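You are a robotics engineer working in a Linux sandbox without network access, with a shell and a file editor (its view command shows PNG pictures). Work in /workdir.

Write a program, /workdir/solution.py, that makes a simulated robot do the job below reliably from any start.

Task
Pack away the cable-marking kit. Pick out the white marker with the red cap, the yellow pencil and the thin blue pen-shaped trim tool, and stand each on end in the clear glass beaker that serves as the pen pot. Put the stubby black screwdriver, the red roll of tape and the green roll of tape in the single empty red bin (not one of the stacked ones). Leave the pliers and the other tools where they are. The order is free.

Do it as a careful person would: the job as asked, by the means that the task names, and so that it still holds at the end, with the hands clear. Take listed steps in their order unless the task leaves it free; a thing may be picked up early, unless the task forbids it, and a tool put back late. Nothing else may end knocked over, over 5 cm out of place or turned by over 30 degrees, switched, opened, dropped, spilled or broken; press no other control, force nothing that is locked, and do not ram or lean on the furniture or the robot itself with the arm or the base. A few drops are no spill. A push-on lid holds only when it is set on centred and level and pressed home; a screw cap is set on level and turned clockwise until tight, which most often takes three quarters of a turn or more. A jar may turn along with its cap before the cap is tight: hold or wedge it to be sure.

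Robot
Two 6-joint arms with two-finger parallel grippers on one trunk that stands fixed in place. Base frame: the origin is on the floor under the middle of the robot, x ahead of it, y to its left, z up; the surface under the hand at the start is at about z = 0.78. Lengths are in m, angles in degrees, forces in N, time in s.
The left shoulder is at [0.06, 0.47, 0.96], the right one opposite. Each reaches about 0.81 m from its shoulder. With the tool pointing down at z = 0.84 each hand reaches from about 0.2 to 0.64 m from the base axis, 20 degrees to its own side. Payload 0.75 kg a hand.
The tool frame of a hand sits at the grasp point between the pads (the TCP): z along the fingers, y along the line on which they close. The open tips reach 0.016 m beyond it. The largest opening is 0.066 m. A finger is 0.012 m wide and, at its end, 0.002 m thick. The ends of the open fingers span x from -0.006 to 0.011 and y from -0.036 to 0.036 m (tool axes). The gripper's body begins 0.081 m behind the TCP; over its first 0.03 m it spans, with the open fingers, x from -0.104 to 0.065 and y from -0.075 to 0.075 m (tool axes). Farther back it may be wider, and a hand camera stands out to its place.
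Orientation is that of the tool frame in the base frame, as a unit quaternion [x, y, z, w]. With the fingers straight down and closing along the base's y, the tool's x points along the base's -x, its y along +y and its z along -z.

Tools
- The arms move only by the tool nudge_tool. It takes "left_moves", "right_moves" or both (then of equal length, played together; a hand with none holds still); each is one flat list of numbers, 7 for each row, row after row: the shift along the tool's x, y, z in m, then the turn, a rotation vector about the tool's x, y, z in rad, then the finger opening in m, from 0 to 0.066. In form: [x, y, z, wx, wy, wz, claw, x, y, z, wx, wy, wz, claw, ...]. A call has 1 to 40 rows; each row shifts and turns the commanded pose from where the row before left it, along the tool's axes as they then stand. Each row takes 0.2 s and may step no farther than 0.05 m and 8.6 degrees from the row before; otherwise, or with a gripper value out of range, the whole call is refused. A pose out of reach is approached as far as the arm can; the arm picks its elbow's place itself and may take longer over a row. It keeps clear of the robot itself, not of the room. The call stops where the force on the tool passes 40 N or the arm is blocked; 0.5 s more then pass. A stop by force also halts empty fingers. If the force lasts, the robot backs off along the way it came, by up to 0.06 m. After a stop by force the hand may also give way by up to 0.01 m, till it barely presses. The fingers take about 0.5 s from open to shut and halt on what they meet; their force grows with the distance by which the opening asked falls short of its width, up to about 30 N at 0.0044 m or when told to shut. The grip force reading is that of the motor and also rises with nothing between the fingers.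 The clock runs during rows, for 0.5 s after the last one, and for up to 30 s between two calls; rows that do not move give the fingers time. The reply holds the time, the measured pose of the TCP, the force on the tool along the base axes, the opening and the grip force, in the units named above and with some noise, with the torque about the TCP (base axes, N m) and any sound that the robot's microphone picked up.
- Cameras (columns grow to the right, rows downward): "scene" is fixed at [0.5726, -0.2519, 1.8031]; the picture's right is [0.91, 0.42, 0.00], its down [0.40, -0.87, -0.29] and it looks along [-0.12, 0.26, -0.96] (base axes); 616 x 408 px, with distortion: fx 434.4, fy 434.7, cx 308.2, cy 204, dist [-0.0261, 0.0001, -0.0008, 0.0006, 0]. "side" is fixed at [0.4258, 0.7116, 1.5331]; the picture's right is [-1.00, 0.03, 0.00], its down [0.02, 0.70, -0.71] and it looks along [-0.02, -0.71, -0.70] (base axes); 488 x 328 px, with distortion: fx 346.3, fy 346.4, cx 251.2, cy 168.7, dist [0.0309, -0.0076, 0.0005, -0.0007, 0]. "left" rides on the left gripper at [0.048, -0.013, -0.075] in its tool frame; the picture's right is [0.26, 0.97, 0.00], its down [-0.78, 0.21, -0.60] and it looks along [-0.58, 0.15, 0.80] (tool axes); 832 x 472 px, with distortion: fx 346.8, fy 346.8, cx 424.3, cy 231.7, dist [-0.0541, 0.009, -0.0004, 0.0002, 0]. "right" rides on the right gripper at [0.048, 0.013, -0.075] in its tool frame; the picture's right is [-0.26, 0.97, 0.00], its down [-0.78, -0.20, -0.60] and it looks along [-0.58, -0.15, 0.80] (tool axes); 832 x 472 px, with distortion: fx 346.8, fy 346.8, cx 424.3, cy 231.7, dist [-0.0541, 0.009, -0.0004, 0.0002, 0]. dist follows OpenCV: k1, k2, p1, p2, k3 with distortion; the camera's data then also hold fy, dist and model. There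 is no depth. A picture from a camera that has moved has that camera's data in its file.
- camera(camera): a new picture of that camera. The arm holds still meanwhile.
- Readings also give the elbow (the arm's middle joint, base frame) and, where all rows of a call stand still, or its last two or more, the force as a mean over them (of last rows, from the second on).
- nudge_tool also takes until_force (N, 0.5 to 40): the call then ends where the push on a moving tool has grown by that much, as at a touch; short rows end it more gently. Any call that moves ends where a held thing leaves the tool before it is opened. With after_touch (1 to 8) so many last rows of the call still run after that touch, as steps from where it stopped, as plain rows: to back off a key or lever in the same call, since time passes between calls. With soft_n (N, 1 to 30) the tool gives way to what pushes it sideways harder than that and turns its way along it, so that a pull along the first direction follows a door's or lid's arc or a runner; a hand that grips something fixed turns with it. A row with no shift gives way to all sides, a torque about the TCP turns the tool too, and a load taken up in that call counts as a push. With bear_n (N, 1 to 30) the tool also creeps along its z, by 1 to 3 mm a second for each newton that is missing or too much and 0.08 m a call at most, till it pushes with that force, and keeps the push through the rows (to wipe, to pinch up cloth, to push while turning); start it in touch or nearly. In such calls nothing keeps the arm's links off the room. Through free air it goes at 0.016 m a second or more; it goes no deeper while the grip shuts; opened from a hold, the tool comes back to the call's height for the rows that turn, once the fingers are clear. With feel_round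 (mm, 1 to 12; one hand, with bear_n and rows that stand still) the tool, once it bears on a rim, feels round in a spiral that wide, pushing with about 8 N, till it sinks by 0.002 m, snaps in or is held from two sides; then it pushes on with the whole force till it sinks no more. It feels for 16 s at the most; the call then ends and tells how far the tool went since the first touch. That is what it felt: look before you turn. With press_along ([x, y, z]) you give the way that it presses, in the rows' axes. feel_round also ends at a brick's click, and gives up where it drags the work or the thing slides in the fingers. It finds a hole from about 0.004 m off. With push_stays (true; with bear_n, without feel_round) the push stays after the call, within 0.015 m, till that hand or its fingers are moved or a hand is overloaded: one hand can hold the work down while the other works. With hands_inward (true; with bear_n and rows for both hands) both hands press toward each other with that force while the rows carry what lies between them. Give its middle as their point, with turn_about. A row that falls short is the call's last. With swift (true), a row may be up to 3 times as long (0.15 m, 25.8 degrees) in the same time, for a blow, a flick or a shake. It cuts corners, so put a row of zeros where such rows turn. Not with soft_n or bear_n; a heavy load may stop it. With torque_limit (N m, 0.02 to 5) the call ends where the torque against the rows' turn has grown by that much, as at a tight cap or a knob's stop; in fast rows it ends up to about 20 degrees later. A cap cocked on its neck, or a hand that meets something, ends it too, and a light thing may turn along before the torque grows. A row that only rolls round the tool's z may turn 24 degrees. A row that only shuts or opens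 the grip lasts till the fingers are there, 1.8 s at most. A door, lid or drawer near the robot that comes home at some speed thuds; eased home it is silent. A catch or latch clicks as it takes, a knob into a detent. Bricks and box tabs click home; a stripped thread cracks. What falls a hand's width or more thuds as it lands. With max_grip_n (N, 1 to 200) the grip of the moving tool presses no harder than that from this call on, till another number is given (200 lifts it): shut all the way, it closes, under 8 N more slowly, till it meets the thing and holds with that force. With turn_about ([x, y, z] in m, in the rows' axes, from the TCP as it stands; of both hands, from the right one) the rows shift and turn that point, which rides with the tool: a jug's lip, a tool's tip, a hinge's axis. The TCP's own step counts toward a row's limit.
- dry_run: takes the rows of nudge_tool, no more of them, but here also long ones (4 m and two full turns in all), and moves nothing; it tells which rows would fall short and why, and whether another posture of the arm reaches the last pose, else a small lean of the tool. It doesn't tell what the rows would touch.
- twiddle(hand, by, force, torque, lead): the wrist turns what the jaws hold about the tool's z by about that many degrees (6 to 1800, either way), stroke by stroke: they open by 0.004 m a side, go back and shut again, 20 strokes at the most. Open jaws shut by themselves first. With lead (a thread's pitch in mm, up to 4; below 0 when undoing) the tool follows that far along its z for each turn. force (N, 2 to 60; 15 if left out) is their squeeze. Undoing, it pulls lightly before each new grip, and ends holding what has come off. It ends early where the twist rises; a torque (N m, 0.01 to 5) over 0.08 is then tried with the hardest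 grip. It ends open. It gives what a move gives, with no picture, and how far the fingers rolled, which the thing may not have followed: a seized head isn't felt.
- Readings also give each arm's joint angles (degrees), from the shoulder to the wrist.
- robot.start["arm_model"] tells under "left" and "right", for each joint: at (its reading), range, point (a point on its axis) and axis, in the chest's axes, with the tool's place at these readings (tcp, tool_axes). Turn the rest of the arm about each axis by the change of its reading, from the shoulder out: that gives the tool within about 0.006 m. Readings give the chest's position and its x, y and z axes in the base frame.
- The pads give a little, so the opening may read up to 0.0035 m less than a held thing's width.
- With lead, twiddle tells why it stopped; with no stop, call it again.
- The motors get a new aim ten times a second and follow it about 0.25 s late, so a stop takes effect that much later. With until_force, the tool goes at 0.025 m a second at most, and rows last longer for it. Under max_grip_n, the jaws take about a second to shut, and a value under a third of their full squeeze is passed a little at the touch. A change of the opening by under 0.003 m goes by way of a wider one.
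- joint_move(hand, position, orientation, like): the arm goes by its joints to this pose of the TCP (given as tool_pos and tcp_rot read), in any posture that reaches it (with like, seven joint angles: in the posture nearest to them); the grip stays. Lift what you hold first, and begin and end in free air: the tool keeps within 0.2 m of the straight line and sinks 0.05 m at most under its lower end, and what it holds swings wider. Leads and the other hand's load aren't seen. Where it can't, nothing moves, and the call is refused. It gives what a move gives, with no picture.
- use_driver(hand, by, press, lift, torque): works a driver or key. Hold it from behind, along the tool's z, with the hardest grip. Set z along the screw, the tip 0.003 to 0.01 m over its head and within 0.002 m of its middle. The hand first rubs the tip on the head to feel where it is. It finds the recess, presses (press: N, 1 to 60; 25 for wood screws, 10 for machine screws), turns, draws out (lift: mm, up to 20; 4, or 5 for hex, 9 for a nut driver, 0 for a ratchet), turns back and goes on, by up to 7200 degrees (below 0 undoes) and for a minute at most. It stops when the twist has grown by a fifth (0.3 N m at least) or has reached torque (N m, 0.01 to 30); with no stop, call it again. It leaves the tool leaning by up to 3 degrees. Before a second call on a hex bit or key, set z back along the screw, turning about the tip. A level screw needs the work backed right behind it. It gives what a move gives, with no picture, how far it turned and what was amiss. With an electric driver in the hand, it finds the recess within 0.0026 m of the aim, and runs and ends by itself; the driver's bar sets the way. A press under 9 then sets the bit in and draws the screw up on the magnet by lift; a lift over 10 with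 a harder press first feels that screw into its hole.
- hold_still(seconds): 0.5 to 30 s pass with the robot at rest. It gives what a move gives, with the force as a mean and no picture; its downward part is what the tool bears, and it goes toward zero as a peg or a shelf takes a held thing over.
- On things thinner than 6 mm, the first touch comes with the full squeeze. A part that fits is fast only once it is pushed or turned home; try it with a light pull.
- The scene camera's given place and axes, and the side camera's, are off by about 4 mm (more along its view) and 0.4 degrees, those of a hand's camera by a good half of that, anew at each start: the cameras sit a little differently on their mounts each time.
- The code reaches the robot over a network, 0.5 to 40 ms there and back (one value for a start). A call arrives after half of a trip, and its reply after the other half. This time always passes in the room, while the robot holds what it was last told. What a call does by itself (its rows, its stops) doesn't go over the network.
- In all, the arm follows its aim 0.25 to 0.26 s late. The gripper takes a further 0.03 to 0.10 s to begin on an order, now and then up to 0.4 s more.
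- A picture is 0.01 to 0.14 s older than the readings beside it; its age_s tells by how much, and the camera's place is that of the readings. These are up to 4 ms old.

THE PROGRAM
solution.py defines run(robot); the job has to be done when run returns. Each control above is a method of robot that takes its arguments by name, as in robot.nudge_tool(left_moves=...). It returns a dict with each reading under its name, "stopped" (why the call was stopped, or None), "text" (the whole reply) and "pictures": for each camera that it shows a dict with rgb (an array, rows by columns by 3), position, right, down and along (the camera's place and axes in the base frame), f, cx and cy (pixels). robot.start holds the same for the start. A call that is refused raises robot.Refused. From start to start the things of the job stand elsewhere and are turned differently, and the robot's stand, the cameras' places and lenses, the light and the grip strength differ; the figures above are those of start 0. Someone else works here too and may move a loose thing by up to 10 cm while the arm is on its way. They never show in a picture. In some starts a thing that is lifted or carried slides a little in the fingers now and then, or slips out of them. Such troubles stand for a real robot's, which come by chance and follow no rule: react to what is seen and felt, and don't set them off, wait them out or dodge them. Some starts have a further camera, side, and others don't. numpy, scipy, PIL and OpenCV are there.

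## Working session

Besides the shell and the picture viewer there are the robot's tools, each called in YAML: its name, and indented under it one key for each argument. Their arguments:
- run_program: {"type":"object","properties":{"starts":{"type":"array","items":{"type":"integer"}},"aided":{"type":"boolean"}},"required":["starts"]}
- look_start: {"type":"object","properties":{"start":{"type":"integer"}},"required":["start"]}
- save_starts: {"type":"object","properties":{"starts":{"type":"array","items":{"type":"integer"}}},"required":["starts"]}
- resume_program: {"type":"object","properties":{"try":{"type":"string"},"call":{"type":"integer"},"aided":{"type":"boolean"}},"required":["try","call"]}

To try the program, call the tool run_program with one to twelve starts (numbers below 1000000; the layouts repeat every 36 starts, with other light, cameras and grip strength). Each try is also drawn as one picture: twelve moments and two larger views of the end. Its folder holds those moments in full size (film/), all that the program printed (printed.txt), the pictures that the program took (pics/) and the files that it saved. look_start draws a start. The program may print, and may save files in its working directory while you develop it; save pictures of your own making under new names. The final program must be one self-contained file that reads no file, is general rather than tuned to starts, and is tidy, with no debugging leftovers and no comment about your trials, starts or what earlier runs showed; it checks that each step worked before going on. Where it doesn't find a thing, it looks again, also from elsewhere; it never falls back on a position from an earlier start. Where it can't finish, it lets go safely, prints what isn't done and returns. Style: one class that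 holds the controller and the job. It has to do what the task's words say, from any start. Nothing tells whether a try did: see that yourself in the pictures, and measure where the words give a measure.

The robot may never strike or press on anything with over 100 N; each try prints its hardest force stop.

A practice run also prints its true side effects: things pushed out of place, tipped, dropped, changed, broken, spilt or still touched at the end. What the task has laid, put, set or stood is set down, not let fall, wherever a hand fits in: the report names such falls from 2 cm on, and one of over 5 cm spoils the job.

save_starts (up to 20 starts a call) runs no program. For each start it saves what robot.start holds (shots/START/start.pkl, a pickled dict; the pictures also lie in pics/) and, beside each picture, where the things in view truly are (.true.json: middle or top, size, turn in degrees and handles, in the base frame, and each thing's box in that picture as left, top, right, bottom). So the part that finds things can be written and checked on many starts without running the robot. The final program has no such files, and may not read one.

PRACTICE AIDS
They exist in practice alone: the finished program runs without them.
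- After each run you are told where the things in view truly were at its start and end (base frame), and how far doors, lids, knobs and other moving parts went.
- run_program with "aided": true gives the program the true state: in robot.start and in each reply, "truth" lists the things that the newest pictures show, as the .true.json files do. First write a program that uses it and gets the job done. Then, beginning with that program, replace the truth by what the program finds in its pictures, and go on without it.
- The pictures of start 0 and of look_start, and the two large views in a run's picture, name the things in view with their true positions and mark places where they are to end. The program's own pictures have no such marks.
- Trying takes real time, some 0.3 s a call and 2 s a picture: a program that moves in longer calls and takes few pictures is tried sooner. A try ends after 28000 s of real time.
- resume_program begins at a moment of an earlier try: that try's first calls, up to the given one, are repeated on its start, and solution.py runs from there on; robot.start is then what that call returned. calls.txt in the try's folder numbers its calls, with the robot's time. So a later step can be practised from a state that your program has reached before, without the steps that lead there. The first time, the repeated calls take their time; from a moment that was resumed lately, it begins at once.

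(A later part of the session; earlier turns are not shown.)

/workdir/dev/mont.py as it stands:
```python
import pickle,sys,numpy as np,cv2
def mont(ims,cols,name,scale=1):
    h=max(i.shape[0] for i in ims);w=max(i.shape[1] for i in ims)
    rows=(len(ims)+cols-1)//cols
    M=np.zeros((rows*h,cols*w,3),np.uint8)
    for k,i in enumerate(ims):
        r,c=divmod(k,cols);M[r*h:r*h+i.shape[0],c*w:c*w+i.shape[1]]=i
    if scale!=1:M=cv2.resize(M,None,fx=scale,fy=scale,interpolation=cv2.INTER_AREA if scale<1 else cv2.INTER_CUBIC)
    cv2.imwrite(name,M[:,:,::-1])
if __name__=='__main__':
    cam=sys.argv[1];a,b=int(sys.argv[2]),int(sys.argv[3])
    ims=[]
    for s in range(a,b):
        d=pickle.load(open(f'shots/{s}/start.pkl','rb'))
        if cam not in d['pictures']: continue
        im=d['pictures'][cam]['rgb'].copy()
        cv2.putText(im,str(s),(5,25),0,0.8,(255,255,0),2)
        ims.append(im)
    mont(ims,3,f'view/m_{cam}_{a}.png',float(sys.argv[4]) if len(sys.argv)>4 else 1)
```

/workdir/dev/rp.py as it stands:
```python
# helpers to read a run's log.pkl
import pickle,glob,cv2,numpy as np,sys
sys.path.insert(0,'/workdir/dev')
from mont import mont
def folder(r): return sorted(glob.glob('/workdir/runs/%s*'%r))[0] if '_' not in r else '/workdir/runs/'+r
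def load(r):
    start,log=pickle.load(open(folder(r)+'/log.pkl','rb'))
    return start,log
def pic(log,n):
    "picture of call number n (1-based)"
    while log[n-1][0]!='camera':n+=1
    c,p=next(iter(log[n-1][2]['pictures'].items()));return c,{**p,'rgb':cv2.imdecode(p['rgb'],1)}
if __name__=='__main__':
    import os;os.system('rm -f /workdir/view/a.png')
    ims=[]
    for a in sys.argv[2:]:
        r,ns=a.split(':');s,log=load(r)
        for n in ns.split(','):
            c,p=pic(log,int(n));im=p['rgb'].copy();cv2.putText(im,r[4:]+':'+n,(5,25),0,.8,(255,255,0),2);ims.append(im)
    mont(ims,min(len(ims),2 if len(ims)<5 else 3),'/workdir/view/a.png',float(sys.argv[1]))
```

View /workdir/runs/019_start156/film.png

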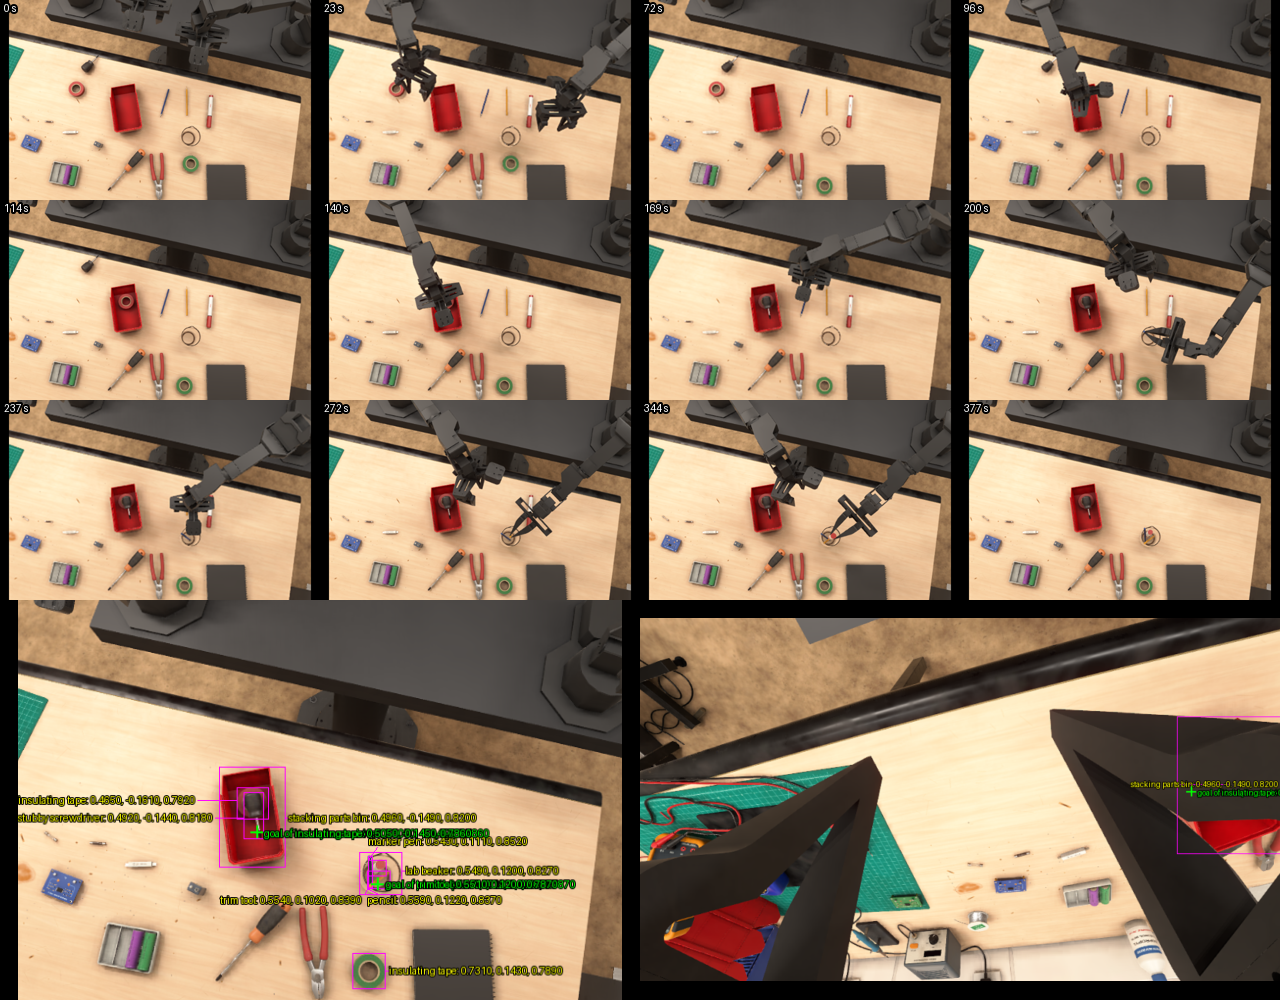

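```bash
cd /workdir; cat dev/vw.py dev/load.py dev/plan2.py; cat /tmp/p2?.txt | sort -n | tail -8; cat /tmp/p2?.txt | wc -l
```

```text
from load import *
import rp
np.set_printoptions(precision=1,suppress=True,linewidth=200)
class Run:
    def __init__(s,r):
        s.start,s.log=rp.load(r);s.V=pickle.load(open(rp.folder(r)+'/views.pkl','rb'));s.name=r
    def cam(s,n): return rp.pic(s.log,n)[0]
    def view(s,n):
        c,p=rp.pic(s.log,n);pos,ax,tone,sh,things,arms=s.V[n]
        v=make_view(p,pos,ax,tone);v.shown=np.float32(cv2.imdecode(sh,0));v.rgb=p['rgb'];v.cam=c;v.n=n;return v
    def packer(s,n):
        class R: start=s.start
        K=KitPacker(R)
        for k,(pl,ax,o) in s.V[n][4].items():
            t=K.things[k];t.place,t.axes,t.origin=pl,ax.copy(),o.copy()
        return K
    def truth(s,n):
        out={}
        for i in range(n):
            r=s.log[i][2]
            if isinstance(r,dict) and r.get('truth'):
                for t in r['truth']:
                    k=t['name']
                    if k=='insulating tape':k+=str(t.get('id',''))
                    out[k]=t
        return out
def draw(v,items,scale=1):
    im=cv2.resize(v.rgb,None,fx=scale,fy=scale,interpolation=cv2.INTER_CUBIC)
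    for pts,col in items:
        for u,w in zip(*project(v,pts)):
            if abs(u)<5000 and abs(w)<5000: cv2.circle(im,(int((u+.5)*scale),int((w+.5)*scale)),1,col,-1)
    return im
import glob,pickle,numpy as np,time,sys,cv2
G={'__name__':'sol'}
for f in sorted(glob.glob('/workdir/src/*.py')): exec(compile(open(f).read(),f,'exec'),G)
globals().update({k:v for k,v in G.items() if not k.startswith('__')})
def truth_of(T):
    o={}
    for t in T:
        n={'marker pen':'marker','lab beaker':'beaker','pencil':'pencil','trim tool':'trim tool','stubby screwdriver':'screwdriver','stacking parts bin':'bin'}.get(t['name'])
        c=np.array(t['centre']);y=np.radians(t.get('yaw',0))
        if t['name']=='insulating tape':n='green tape' if c[1]>0 else 'red tape'
        if n is None or (n=='bin' and c[1]<-.5):continue
        if n in('pencil','trim tool'):y+=np.pi/2
        if n=='screwdriver':c=c-.026*heading(y)
        if n=='beaker':c=c+.0022*heading(y)
        c[2]=.78+SHAPES[n].rest;o[n]=(c,y)
    return o
def axes_of(p): return np.array([p['right'],p['down'],p['along']])
def q_of(rep,side): return np.radians(np.array(rep[side+'_joint angles'])[[0,1,3,4,5,6]])
def arm_spheres(side,q,op):
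    e,w,p,R=links(side,q);h=hand_spheres(side,op)
    line=np.vstack([np.linspace(SHOULDER[side],e,10),np.linspace(e,w,10)])
    return np.vstack([np.c_[h[:,:3]@R.T+p,h[:,3]+.04],np.c_[line,np.full(20,.08)]])
def own_spheres(side,p,op):
    q=G['CAM'][side];Rc=axes_of(p);R=Rc.T@q[1];t=p['position']-R@q[0];h=hand_spheres(side,op)
    return np.c_[h[:,:3]@R.T+t,h[:,3]+.004]
d=pickle.load(open('/workdir/shots/0/start.pkl','rb'));G['CAM']={}
for s in SIDES:
    R=Rotation.from_quat(d[s+'_tcp_rot']).as_matrix();p=d['pictures'][s];G['CAM'][s]=(R.T@(p['position']-d[s+'_tool_pos']),axes_of(p)@R)
from plan1 import *
def shuffle(K,rng):
    room=cv2.distanceTransform(np.uint8(K.bare|(GRID[...,0]<K.edge+.005)),cv2.DIST_L2,3)*CELL;done=[]
    for t in K.things.values():
        o=t.origin.copy()
        for i in range(500):
            t.origin=o+np.r_[rng.uniform(-.05,.05,2)*(1+i/200),0];t.axes=rot(2,rng.uniform(0,6.28)) if t.shape.kind not in('tape','beaker') else np.eye(3)
            if t.name=='green tape':t.origin[0]=min(t.origin[0],o[0]+.015)
            if t.name=='bin':t.origin[0]=min(t.origin[0],max(o[0],.5)+.01)
            P=K.body(t)[::3,:2];ij=np.int32((P-GRID[0,0,:2])/CELL)
            if room[ij[:,0],ij[:,1]].min()<.012 or P[:,0].min()<K.edge.mean()-.01:continue
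            if all(d.query(P)[0].min()>.017 for d in done):break
        done.append(cKDTree(P))
for seed in map(int,sys.argv[1:]):
    K=setup(seed%36);shuffle(K,np.random.default_rng(seed));t0=time.time();o='%d'%seed;worst=0
    for i in range(14):
        p=K.next_plan()
        if p is None:break
        t,r,g=p.thing,p.release,p.grasp
        t.axes=r.axes@g.hold.axes;t.origin=r.tcp+r.axes@g.hold.origin;t.place=r.goal;z=t.origin[2];ex=''
        if r.goal=='table':t.relays+=1;t.origin[2]=TABLE+t.shape.rest;t.axes=rot(2,bearing(t.axes[:,0]))
        if r.goal=='bin':
            n=sum(np.hypot(*(u.origin-t.origin)[:2])<.028 for u in K.inside('bin') if u is not t);t.origin[2]=TABLE+BIN_FLOOR+t.shape.rest+n*TAPE_HEIGHT;t.axes=rot(2,bearing(t.axes[:,0]));ex='^%df%.0f'%(n,(z-t.origin[2])*1e3)
        if r.goal=='beaker':
            b=K.things['beaker'].origin;ra=t.shape.spheres[0,3];f=r.params[2]*heading(r.params[0])+r.params[3]*heading(r.params[0]+np.pi/2);up=unit(.092*UP+(.033-ra)*unit(unit(heading(r.params[0]))*.02-f)-f)
            ac=heading(bearing(up)+np.pi/2);t.axes=np.c_[up,ac,np.cross(up,ac)];t.origin=b+f+.003*UP+t.shape.half*up;ex='f%.0f'%(r.params[4]*1e3)
        o+='|%s%s%s %.0f+%.0f %s'%(t.name[:2],p.side[0].upper(),'>T'*(r.goal=='table'),p.cost-r.cost,r.cost,ex);worst=max(worst,p.cost)
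    print('%5.1f'%worst,o,[n for n in HOMES if K.things[n].place!=HOMES[n]],'%.0fs'%(time.time()-t0),flush=True)
  7.3 1016|grL>T 7+0 |grR 1+2 ^0f7|reR 1+3 ^1f9|scR 0+6 ^2f9|trL 1+2 f14|peL 0+1 f10|maL 1+2 f7 [] 80s
  7.5 1065|grL 3+5 ^0f17|reR 0+0 ^0f3|scR 1+1 ^1f4|trR 0+1 f3|peL 0+1 f5|maL 0+2 f3 [] 423s
  7.5 1071|grL>T 3+5 |grR 1+0 ^0f3|reR 0+0 ^0f2|scR 0+4 ^1f9|trL 1+1 f4|peL 0+1 f9|maL 0+2 f6 [] 93s
  7.7 1052|grL>T 8+0 |grL 0+6 ^0f16|reR 1+3 ^0f13|scR 0+3 ^1f6|trR 0+1 f9|peL 0+1 f8|maL 0+4 f4 [] 74s
  7.8 1055|grL 2+5 ^0f15|reR 0+2 ^1f6|scR 1+4 ^2f3|trL 0+1 f4|peL 0+1 f9|maL 0+3 f5 [] 49s
  8.2 1030|grL>T 2+7 |grR 1+0 ^0f2|reR 0+0 ^0f3|scR 0+4 ^1f9|trL 1+0 f3|peL 0+0 f5|maL 0+2 f6 [] 395s
  8.7 1054|grL 3+5 ^0f11|reR 0+2 ^1f6|scR 0+5 ^2f6|trL 0+1 f12|peL 0+1 f10|maL 0+3 f7 [] 59s
 17.1 1056|reR 0+0 ^0f2|trL 2+0 f3|peL 0+1 f6|maL 0+3 f4|grL>T 17+0 |grR 0+0 ^0f5|scR 0+4 ^1f9 [] 139s
72
```

View /workdir/runs/019_start152/film.png

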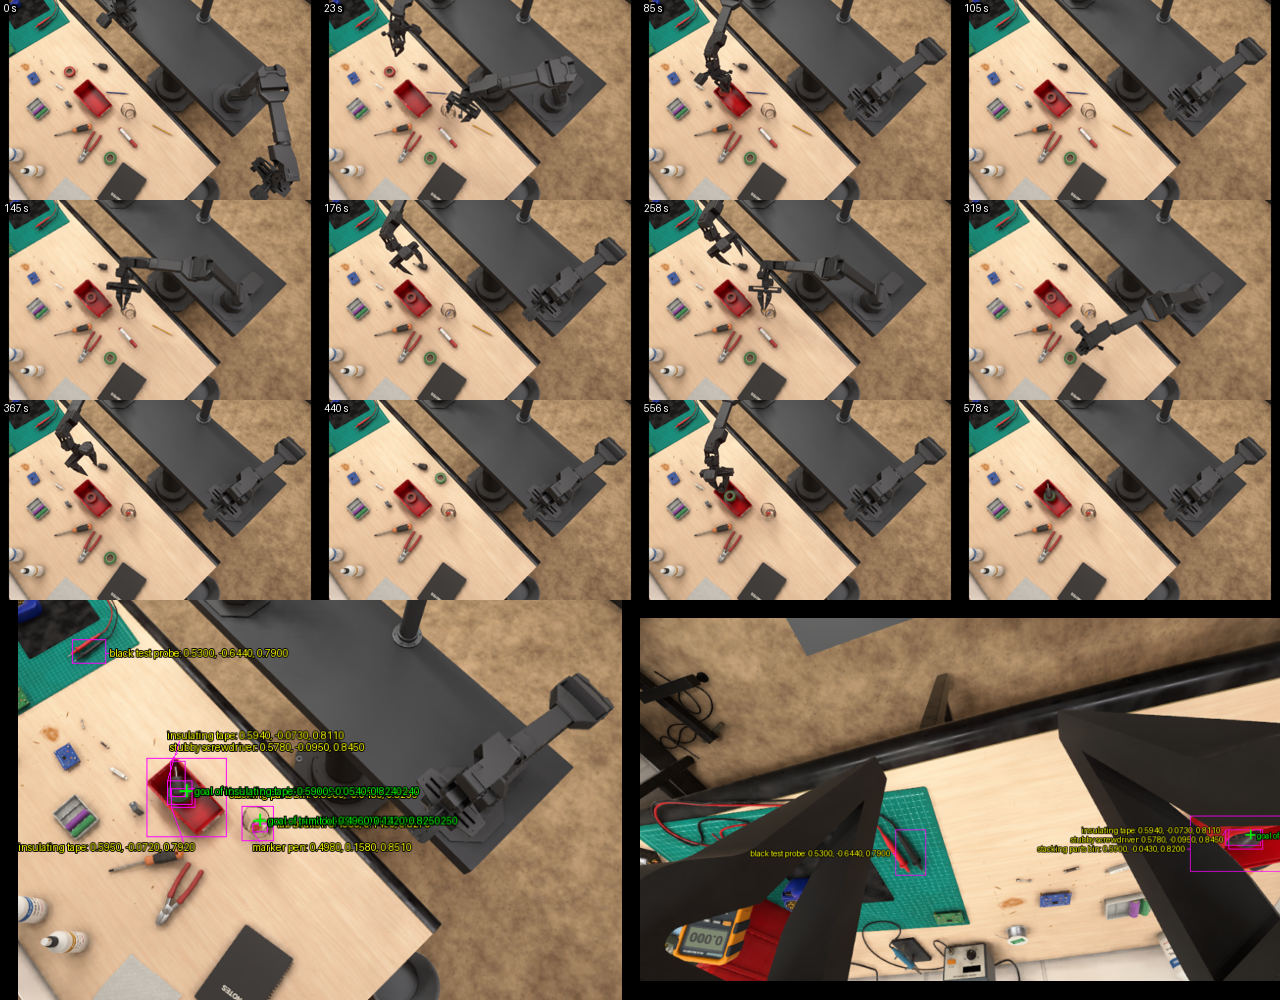

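```bash
cd /workdir; grep -nE "PRINT|STOP|SEARCH|PICK|plan |PUT|LAY|release|home" runs/019_start152/log.txt | cut -c1-170 | tail -32; grep -n camera runs/019_start152/calls.txt | tail -5; cat dev/rp.py
```

```text
169:  plan green tape bin left 21.4+18.0 w15 p24 c16 [-3.000e-03 -1.500e-02  7.629e+00  8.490e-01 -4.200e-01  1.900e-02] 3.1s
170:  plan green tape table left 21.4+0.3 w15 p24 c16 [ 0.412 -0.047  5.498  0.   ] 2.2s
171:  plan green tape bin right 1.1+5.6 w15 p-16 c8 [ 0.008 -0.032  4.302  0.354  0.275  0.006] 22.8s
172:  plan marker beaker left 0.7+2.5 w20 p-8 c0 [ 0.499  0.15  -0.007  0.013  0.005] 8.7s
173:PICK t=282 n=90 marker left > beaker
184:PUT t=327 n=97 left beaker
185:  release beaker 2.5 [ 0.499  0.125 -0.007  0.013  0.005] 3.5s
191:  release beaker 2.5 [ 0.492  0.125 -0.008  0.014  0.005] 3.3s
205:   home marker beaker 2 0.88 sh 0.76 [509.5 158.3 850.2] yaw 56  0.9s
206:   home pencil beaker 2 0.96 sh 0.59 [522.7 143.9 841.6] yaw 53  1.1s
207:   home trim tool beaker 2 0.54 sh 0.57 [515.7 134.9 841.6] yaw 79  1.2s
217:  plan green tape bin left 39.5+11.0 w15 p-24 c-16 [ 0.008 -0.016  0.689  0.773 -0.547  0.006] 3.7s
218:  plan green tape table left 21.2+0.3 w15 p24 c16 [ 0.412 -0.047  5.498  0.   ] 1.9s
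219:  plan green tape bin right 1.1+5.6 w15 p-16 c8 [ 0.008 -0.032  4.302  0.354  0.275  0.006] 22.9s
220:PICK t=377 n=114 green tape left > table
231:PUT t=423 n=121 left table
232:LAY_ASIDE t=423 n=121 left
233:  release table 0.3 [ 0.412 -0.047  5.498  0.   ] 1.0s
249:  plan green tape bin right 1.1+5.6 w15 p-16 c8 [ 0.008 -0.032 -1.196  0.354  0.275  0.006] 21.2s
250:PICK t=440 n=129 green tape right > bin
263:PUT t=479 n=138 right bin
264:  release bin 5.5 [ 0.008 -0.032 -1.196  0.344  0.269  0.006] 3.3s
268:  release bin 5.4 [ 0.008 -0.032 -1.196  0.344  0.269  0.006] 3.1s
279:   home green tape bin 2 0.81 sh 1.00 [606.6 -67.8 810.8] yaw 0  0.2s
289:  plan screwdriver bin right 0.6+7.7 w34 p-24 c0 [ 0.013 -0.026  4.065  0.261  0.08   0.007] 11.4s
290:  plan screwdriver table right 0.1+0.1 w34 p0 c0 [ 0.55  -0.467  3.142  0.   ] 1.5s
291:  plan screwdriver bin right 0.4+7.7 w34 p-24 c0 [ 0.013 -0.026  4.065  0.261  0.08   0.007] 8.2s
292:PICK t=508 n=151 screwdriver right > bin
303:PUT t=548 n=158 right bin
304:  release bin 7.4 [ 0.013 -0.027  4.018  0.245  0.074  0.006] 2.7s
308:  release bin 7.2 [ 0.014 -0.027  4.018  0.245  0.074  0.006] 2.8s
319:   home screwdriver bin 2 0.71 sh 1.00 [588.5 -89.5 822.5] yaw 19  0.9s
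160:160 554.1 s camera
161:161 555.6 s camera
169:169 568.8 s camera
171:171 576.4 s camera
172:172 578.4 s camera
# helpers to read a run's log.pkl
import pickle,glob,cv2,numpy as np,sys
sys.path.insert(0,'/workdir/dev')
from mont import mont
def folder(r): return sorted(glob.glob('/workdir/runs/%s*'%r))[0] if '_' not in r else '/workdir/runs/'+r
def load(r):
    start,log=pickle.load(open(folder(r)+'/log.pkl','rb'))
    return start,log
def pic(log,n):
    "picture of call number n (1-based)"
    while log[n-1][0]!='camera':n+=1
    c,p=next(iter(log[n-1][2]['pictures'].items()));return c,{**p,'rgb':cv2.imdecode(p['rgb'],1)}
if __name__=='__main__':
    import os;os.system('rm -f /workdir/view/a.png')
    ims=[]
    for a in sys.argv[2:]:
        r,ns=a.split(':');s,log=load(r)
        for n in ns.split(','):
            c,p=pic(log,int(n));im=p['rgb'].copy();cv2.putText(im,r[4:]+':'+n,(5,25),0,.8,(255,255,0),2);ims.append(im)
    mont(ims,min(len(ims),2 if len(ims)<5 else 3),'/workdir/view/a.png',float(sys.argv[1]))
```

```bash
cd /workdir; python3 dev/rp.py 0.9 019_start152:160,169 019_start155:72,100; ls runs/019_start152/film
```

```text
00_0s.png
01_23s.png
02_85s.png
03_105s.png
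04_145s.png
05_176s.png
06_258s.png
07_319s.png
08_367s.png
09_440s.png
10_556s.png
11_578s.png
```

View /workdir/view/a.png

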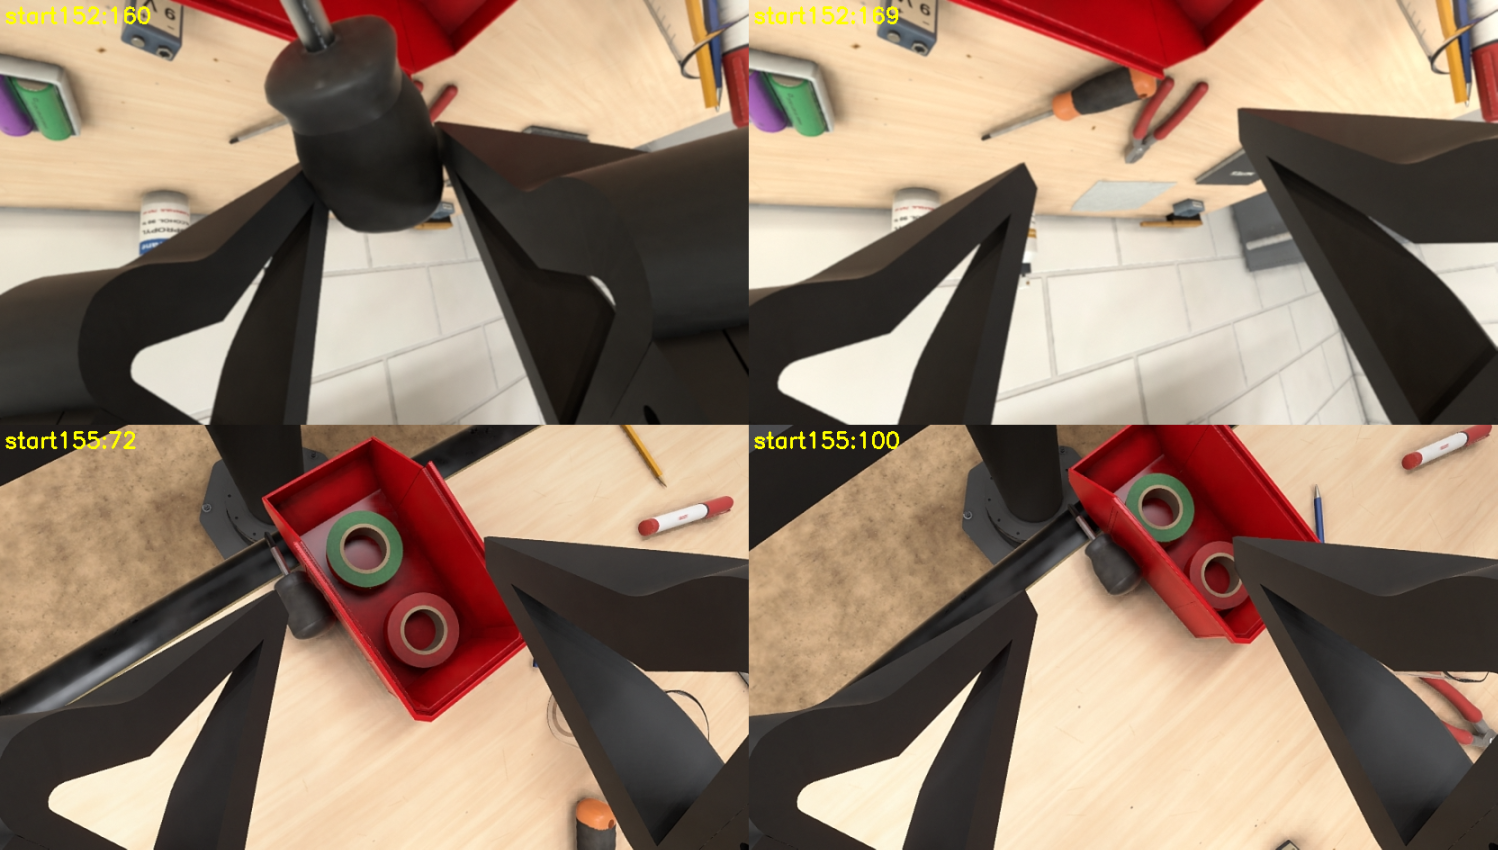

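```bash
cd /workdir; awk '/PICK.*screwdriver/{f=1} f' runs/019_start155/log.txt | grep -vE "table (bin|beaker|marker|pencil|trim|red|green)" | cut -c1-150 | head -90
```

```text
PICK t=127 n=55 screwdriver right > bin
   glide 56 r to [ 472.6 -249.2  877.3] off [-0.6  0.2 -0.8] 0.4 deg Fz 1.9 w 0.0658 
   grain 57 False 0.76 shift [0.4 0.5 1.2] 0.2s
   table screwdriver table 1 0.012 True 0.88 sh 1.00 [ 522.7 -248.4  796.5] yaw -174  0.1s
   glide 58 r to [ 472.  -254.2  822.3] off [-0.8  1.6  0.9] 0.2 deg Fz 5.2 w 0.0258 
   grain 59 False 0.78 shift [ 0.2 -2.  -0.6] 0.1s
   table screwdriver table 1 0.012 True 0.89 sh 0.50 [ 520.1 -249.9  796.5] yaw -174  0.1s
   glide 60 r to [ 469.3 -255.1  800.3] off [-0.3  0.6  0.5] 0.2 deg Fz 5.0 w 0.0258 
   grip 61 r 0.0 -> 0.0054 27.5 F [1.3, 2.1, 5.3]
   way [ 0.  0. 77.] edge gap 99.5
   glide 62 r to [ 469.3 -255.1  877.3] off [ 0.1  0.5 -0.6] 0.4 deg Fz -10.0 w 0.0054 HOLD 
PUT t=147 n=62 right bin
  release bin 1.2 [ 2.000e-03 -5.400e-02  3.245e+00 -1.070e-01  2.010e-01  2.000e-03] 0.6s
   STOP 63 stopped in row 12 (right hand): the held thing left the tool; the commanded pose is now the measured one
PRINT trying again: stopped in row 12 (right hand): the held thing left the tool; the commanded pose is now the measured one
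BACK_OFF t=150 n=63 
TAKE_STOCK t=157 n=68 
   table screwdriver table 1 0.55 0.62 sh 1.00 [ 776.8 -419.5  796.5] yaw -123  0.6s
SEARCH t=163 n=70 screwdriver
   glide 71 r to [ 417.9 -113.7  962.4] off [-1.5 -0.5 -0.3] 0.2 deg Fz -3.1 w 0.0659 
   grain 72 False 0.90 shift [-0.3  0.5  0.3] 0.3s
   home screwdriver bin 2 0.56 sh 1.00 [322.6 -92.4 855.5] yaw 165  0.6s
   table screwdriver table 1 0.55 0.62 sh 1.00 [ 776.8 -419.5  796.5] yaw -123  0.7s
   glide 74 r to [ 712.7 -405.7  976.3] off [-1.6 -1.7 -0.1] 0.2 deg Fz -3.5 w 0.0659 
   grain 75 False 0.87 shift [ 0.9 -1.5  0.5] 0.2s
   table screwdriver table 2 0.012 0.59 sh 1.00 [ 774.5 -419.   796.5] yaw -119  0.5s
   glide 77 r to [ 513.4 -306.5  979. ] off [-0.6 -0.3  0.2] 0.2 deg Fz -3.5 w 0.0659 
   grain 78 False 0.86 shift [ 0.1 -0.9 -0.1] 0.5s
   table screwdriver table 2 0.55 0.49 sh 0.37 [ 777.5 -460.8  796.5] yaw 88  1.8s
   glide 80 r to [ 717.  -446.   977.1] off [-1.6  2.1 -0.8] 0.3 deg Fz -3.3 w 0.0659 
   grain 81 False 0.88 shift [ 1.  -0.5  0.5] 0.3s
   table screwdriver table 2 0.012 0.56 sh 1.00 [ 757.6 -466.3  796.5] yaw 53  0.5s
   grain 84 False 0.88 shift [ 0.  -1.1 -0.1] 0.6s
   grain 85 False 0.89 shift [-0.1  0.  -0.1] 0.4s
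   grain 87 False 0.85 shift [-0.   0.6 -0.2] 0.3s
   grain 88 False 0.90 shift [-0.2  0.2 -0.4] 0.5s
   grain 90 False 0.86 shift [-0.2 -0.4  0.5] 0.6s
   grain 91 False 0.85 shift [-0.1  0.4  0.4] 0.5s
   grain 94 False 0.88 shift [ 1.5 -0.1 -0.3] 0.6s
   grain 95 False 0.86 shift [-0.2 -0.3  0.8] 0.4s
   grain 97 False 0.87 shift [-0.  -0.8  0.7] 0.4s
   grain 98 False 0.89 shift [0.1 0.4 0.5] 0.5s
   table screwdriver table 12 0.55 0.74 sh 0.80 [ 400.5 -125.5  796.5] yaw -169  19.1s
   glide 99 r to [ 416.6 -179.2  979.6] off [ 2.1  1.1 -1.6] 0.3 deg Fz -3.5 w 0.0659 
   grain 100 False 0.88 shift [-0.1  0.4 -0. ] 0.4s
   table screwdriver table 2 0.012 0.81 sh 0.74 [ 377.  -125.3  796.5] yaw 9  0.5s
  plan screwdriver bin right 6.6+3.2 w34 p-32 c7 [ 0.002  0.03   0.192  0.461 -0.414  0.004] 4.2s
  plan screwdriver table right 6.6+0.3 w34 p-32 c7 [ 0.475 -0.358  4.712 -0.611] 2.1s
  plan screwdriver bin right 0.2+3.4 w34 p0 c0 [0.    0.029 0.045 0.    0.    0.006] 12.4s
PICK t=288 n=101 screwdriver right > bin
   glide 102 r to [ 383.  -125.5  883.4] off [ 1.7  0.3 -0.6] 0.4 deg Fz -1.2 w 0.0659 
   grain 103 False NONE 0.0s
   table screwdriver table 1 0.012 True 0.70 sh 0.31 [ 351.3 -115.2  796.5] yaw -44  0.2s
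PRINT trying again: the screwdriver is not where it was
BACK_OFF t=314 n=103 
TAKE_STOCK t=320 n=108 
   table screwdriver table 1 0.012 0.34 sh 0.30 [ 376.5 -134.5  796.5] yaw 4  0.2s
   table screwdriver table 1 0.13 0.32 sh 0.84 [ 369.1 -165.8  796.5] yaw 37  0.3s
   table screwdriver table 1 0.55 0.62 sh 1.00 [ 776.8 -419.5  796.5] yaw -123  1.1s
SEARCH t=328 n=110 screwdriver
   glide 111 r to [ 416.4 -113.6  962.1] off [-0.6 -0.9  0.1] 0.2 deg Fz -2.4 w 0.0659 
   grain 112 False 0.89 shift [-0.2  0.6 -0.3] 0.3s
   home screwdriver bin 2 0.55 sh 1.00 [322.6 -91.9 855.9] yaw 165  0.9s
   table screwdriver table 1 0.55 0.62 sh 1.00 [ 776.8 -419.5  796.5] yaw -123  1.1s
   glide 114 r to [ 714.1 -408.1  976.7] off [-0.7  0.4  2.5] 0.1 deg Fz -3.6 w 0.0659 
   grain 115 False 0.88 shift [ 0.6 -0.6  0.5] 0.2s
   table screwdriver table 2 0.012 0.58 sh 1.00 [ 774.8 -419.5  796.5] yaw -119  0.6s
   glide 117 r to [ 370.4 -168.8  979.6] off [-0.3  0.4 -0.4] 0.2 deg Fz -2.3 w 0.0659 
   grain 118 False 0.88 shift [-0.1 -0.5 -0.2] 0.4s
   table screwdriver table 2 0.55 0.73 sh 0.83 [ 391.7 -128.1  796.5] yaw 167  2.2s
   glide 120 r to [ 409.8 -182.2  979.4] off [ 0.2 -2.  -0.5] 0.5 deg Fz -2.3 w 0.0659 
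   grain 121 False 0.88 shift [-0.2 -0.1  0.2] 0.4s
   table screwdriver table 2 0.012 0.80 sh 0.73 [ 376.  -124.3  796.5] yaw 6  0.6s
  plan screwdriver bin right 9.9+3.1 w34 p8 c-7 [ 0.001  0.029  0.028  0.092 -0.074  0.005] 7.1s
  plan screwdriver table right 9.2+0.1 w34 p24 c-7 [ 0.508 -0.482  0.     0.   ] 1.9s
  plan screwdriver bin right 1.0+1.4 w6 p0 c0 [-0.001  0.03   0.256  0.241  0.043  0.002] 5.9s
  plan trim tool beaker left 1.3+0.8 w7 p-24 c0 [-0.248  0.175  0.002 -0.001  0.004] 3.7s
PICK t=385 n=122 trim tool left > beaker
   glide 123 l to [468.1  90.9 874.5] off [-1.3  1.3 -0.2] 0.4 deg Fz 1.7 w 0.0655 
   grain 124 False 0.75 shift [ 1.   0.5 -0.9] 0.2s
   glide 125 l to [470.6  90.8 819.5] off [ 0.3 -0.5  1.5] 0.1 deg Fz 5.5 w 0.0267 
   grain 126 False NONE 0.3s
   glide 127 l to [468.7  90.7 797.5] off [-0.1  1.2  0.7] 0.3 deg Fz 6.4 w 0.0267 
   glide 128 l to [468.7  90.7 795. ] off [-0.3  0.   3.5] 0.2 deg Fz 11.3 w 0.026 
   relax 129 [468.7  91.1 798.5] [6.8, -5.7, -1.6] 0.5
   touch left 1.8 w7
   grip 130 l 0.0 -> 0.0059 28.2 F [3.1, -3.8, -0.3]
   way [ 0.  0. 77.] edge gap 105.5
   STOP 131 stopped in row 7 (left hand): the held thing left the tool; the commanded pose is now the measured one
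PRINT trying again: stopped in row 7 (left hand): the held thing left the tool; the commanded pose is now the measured one
```

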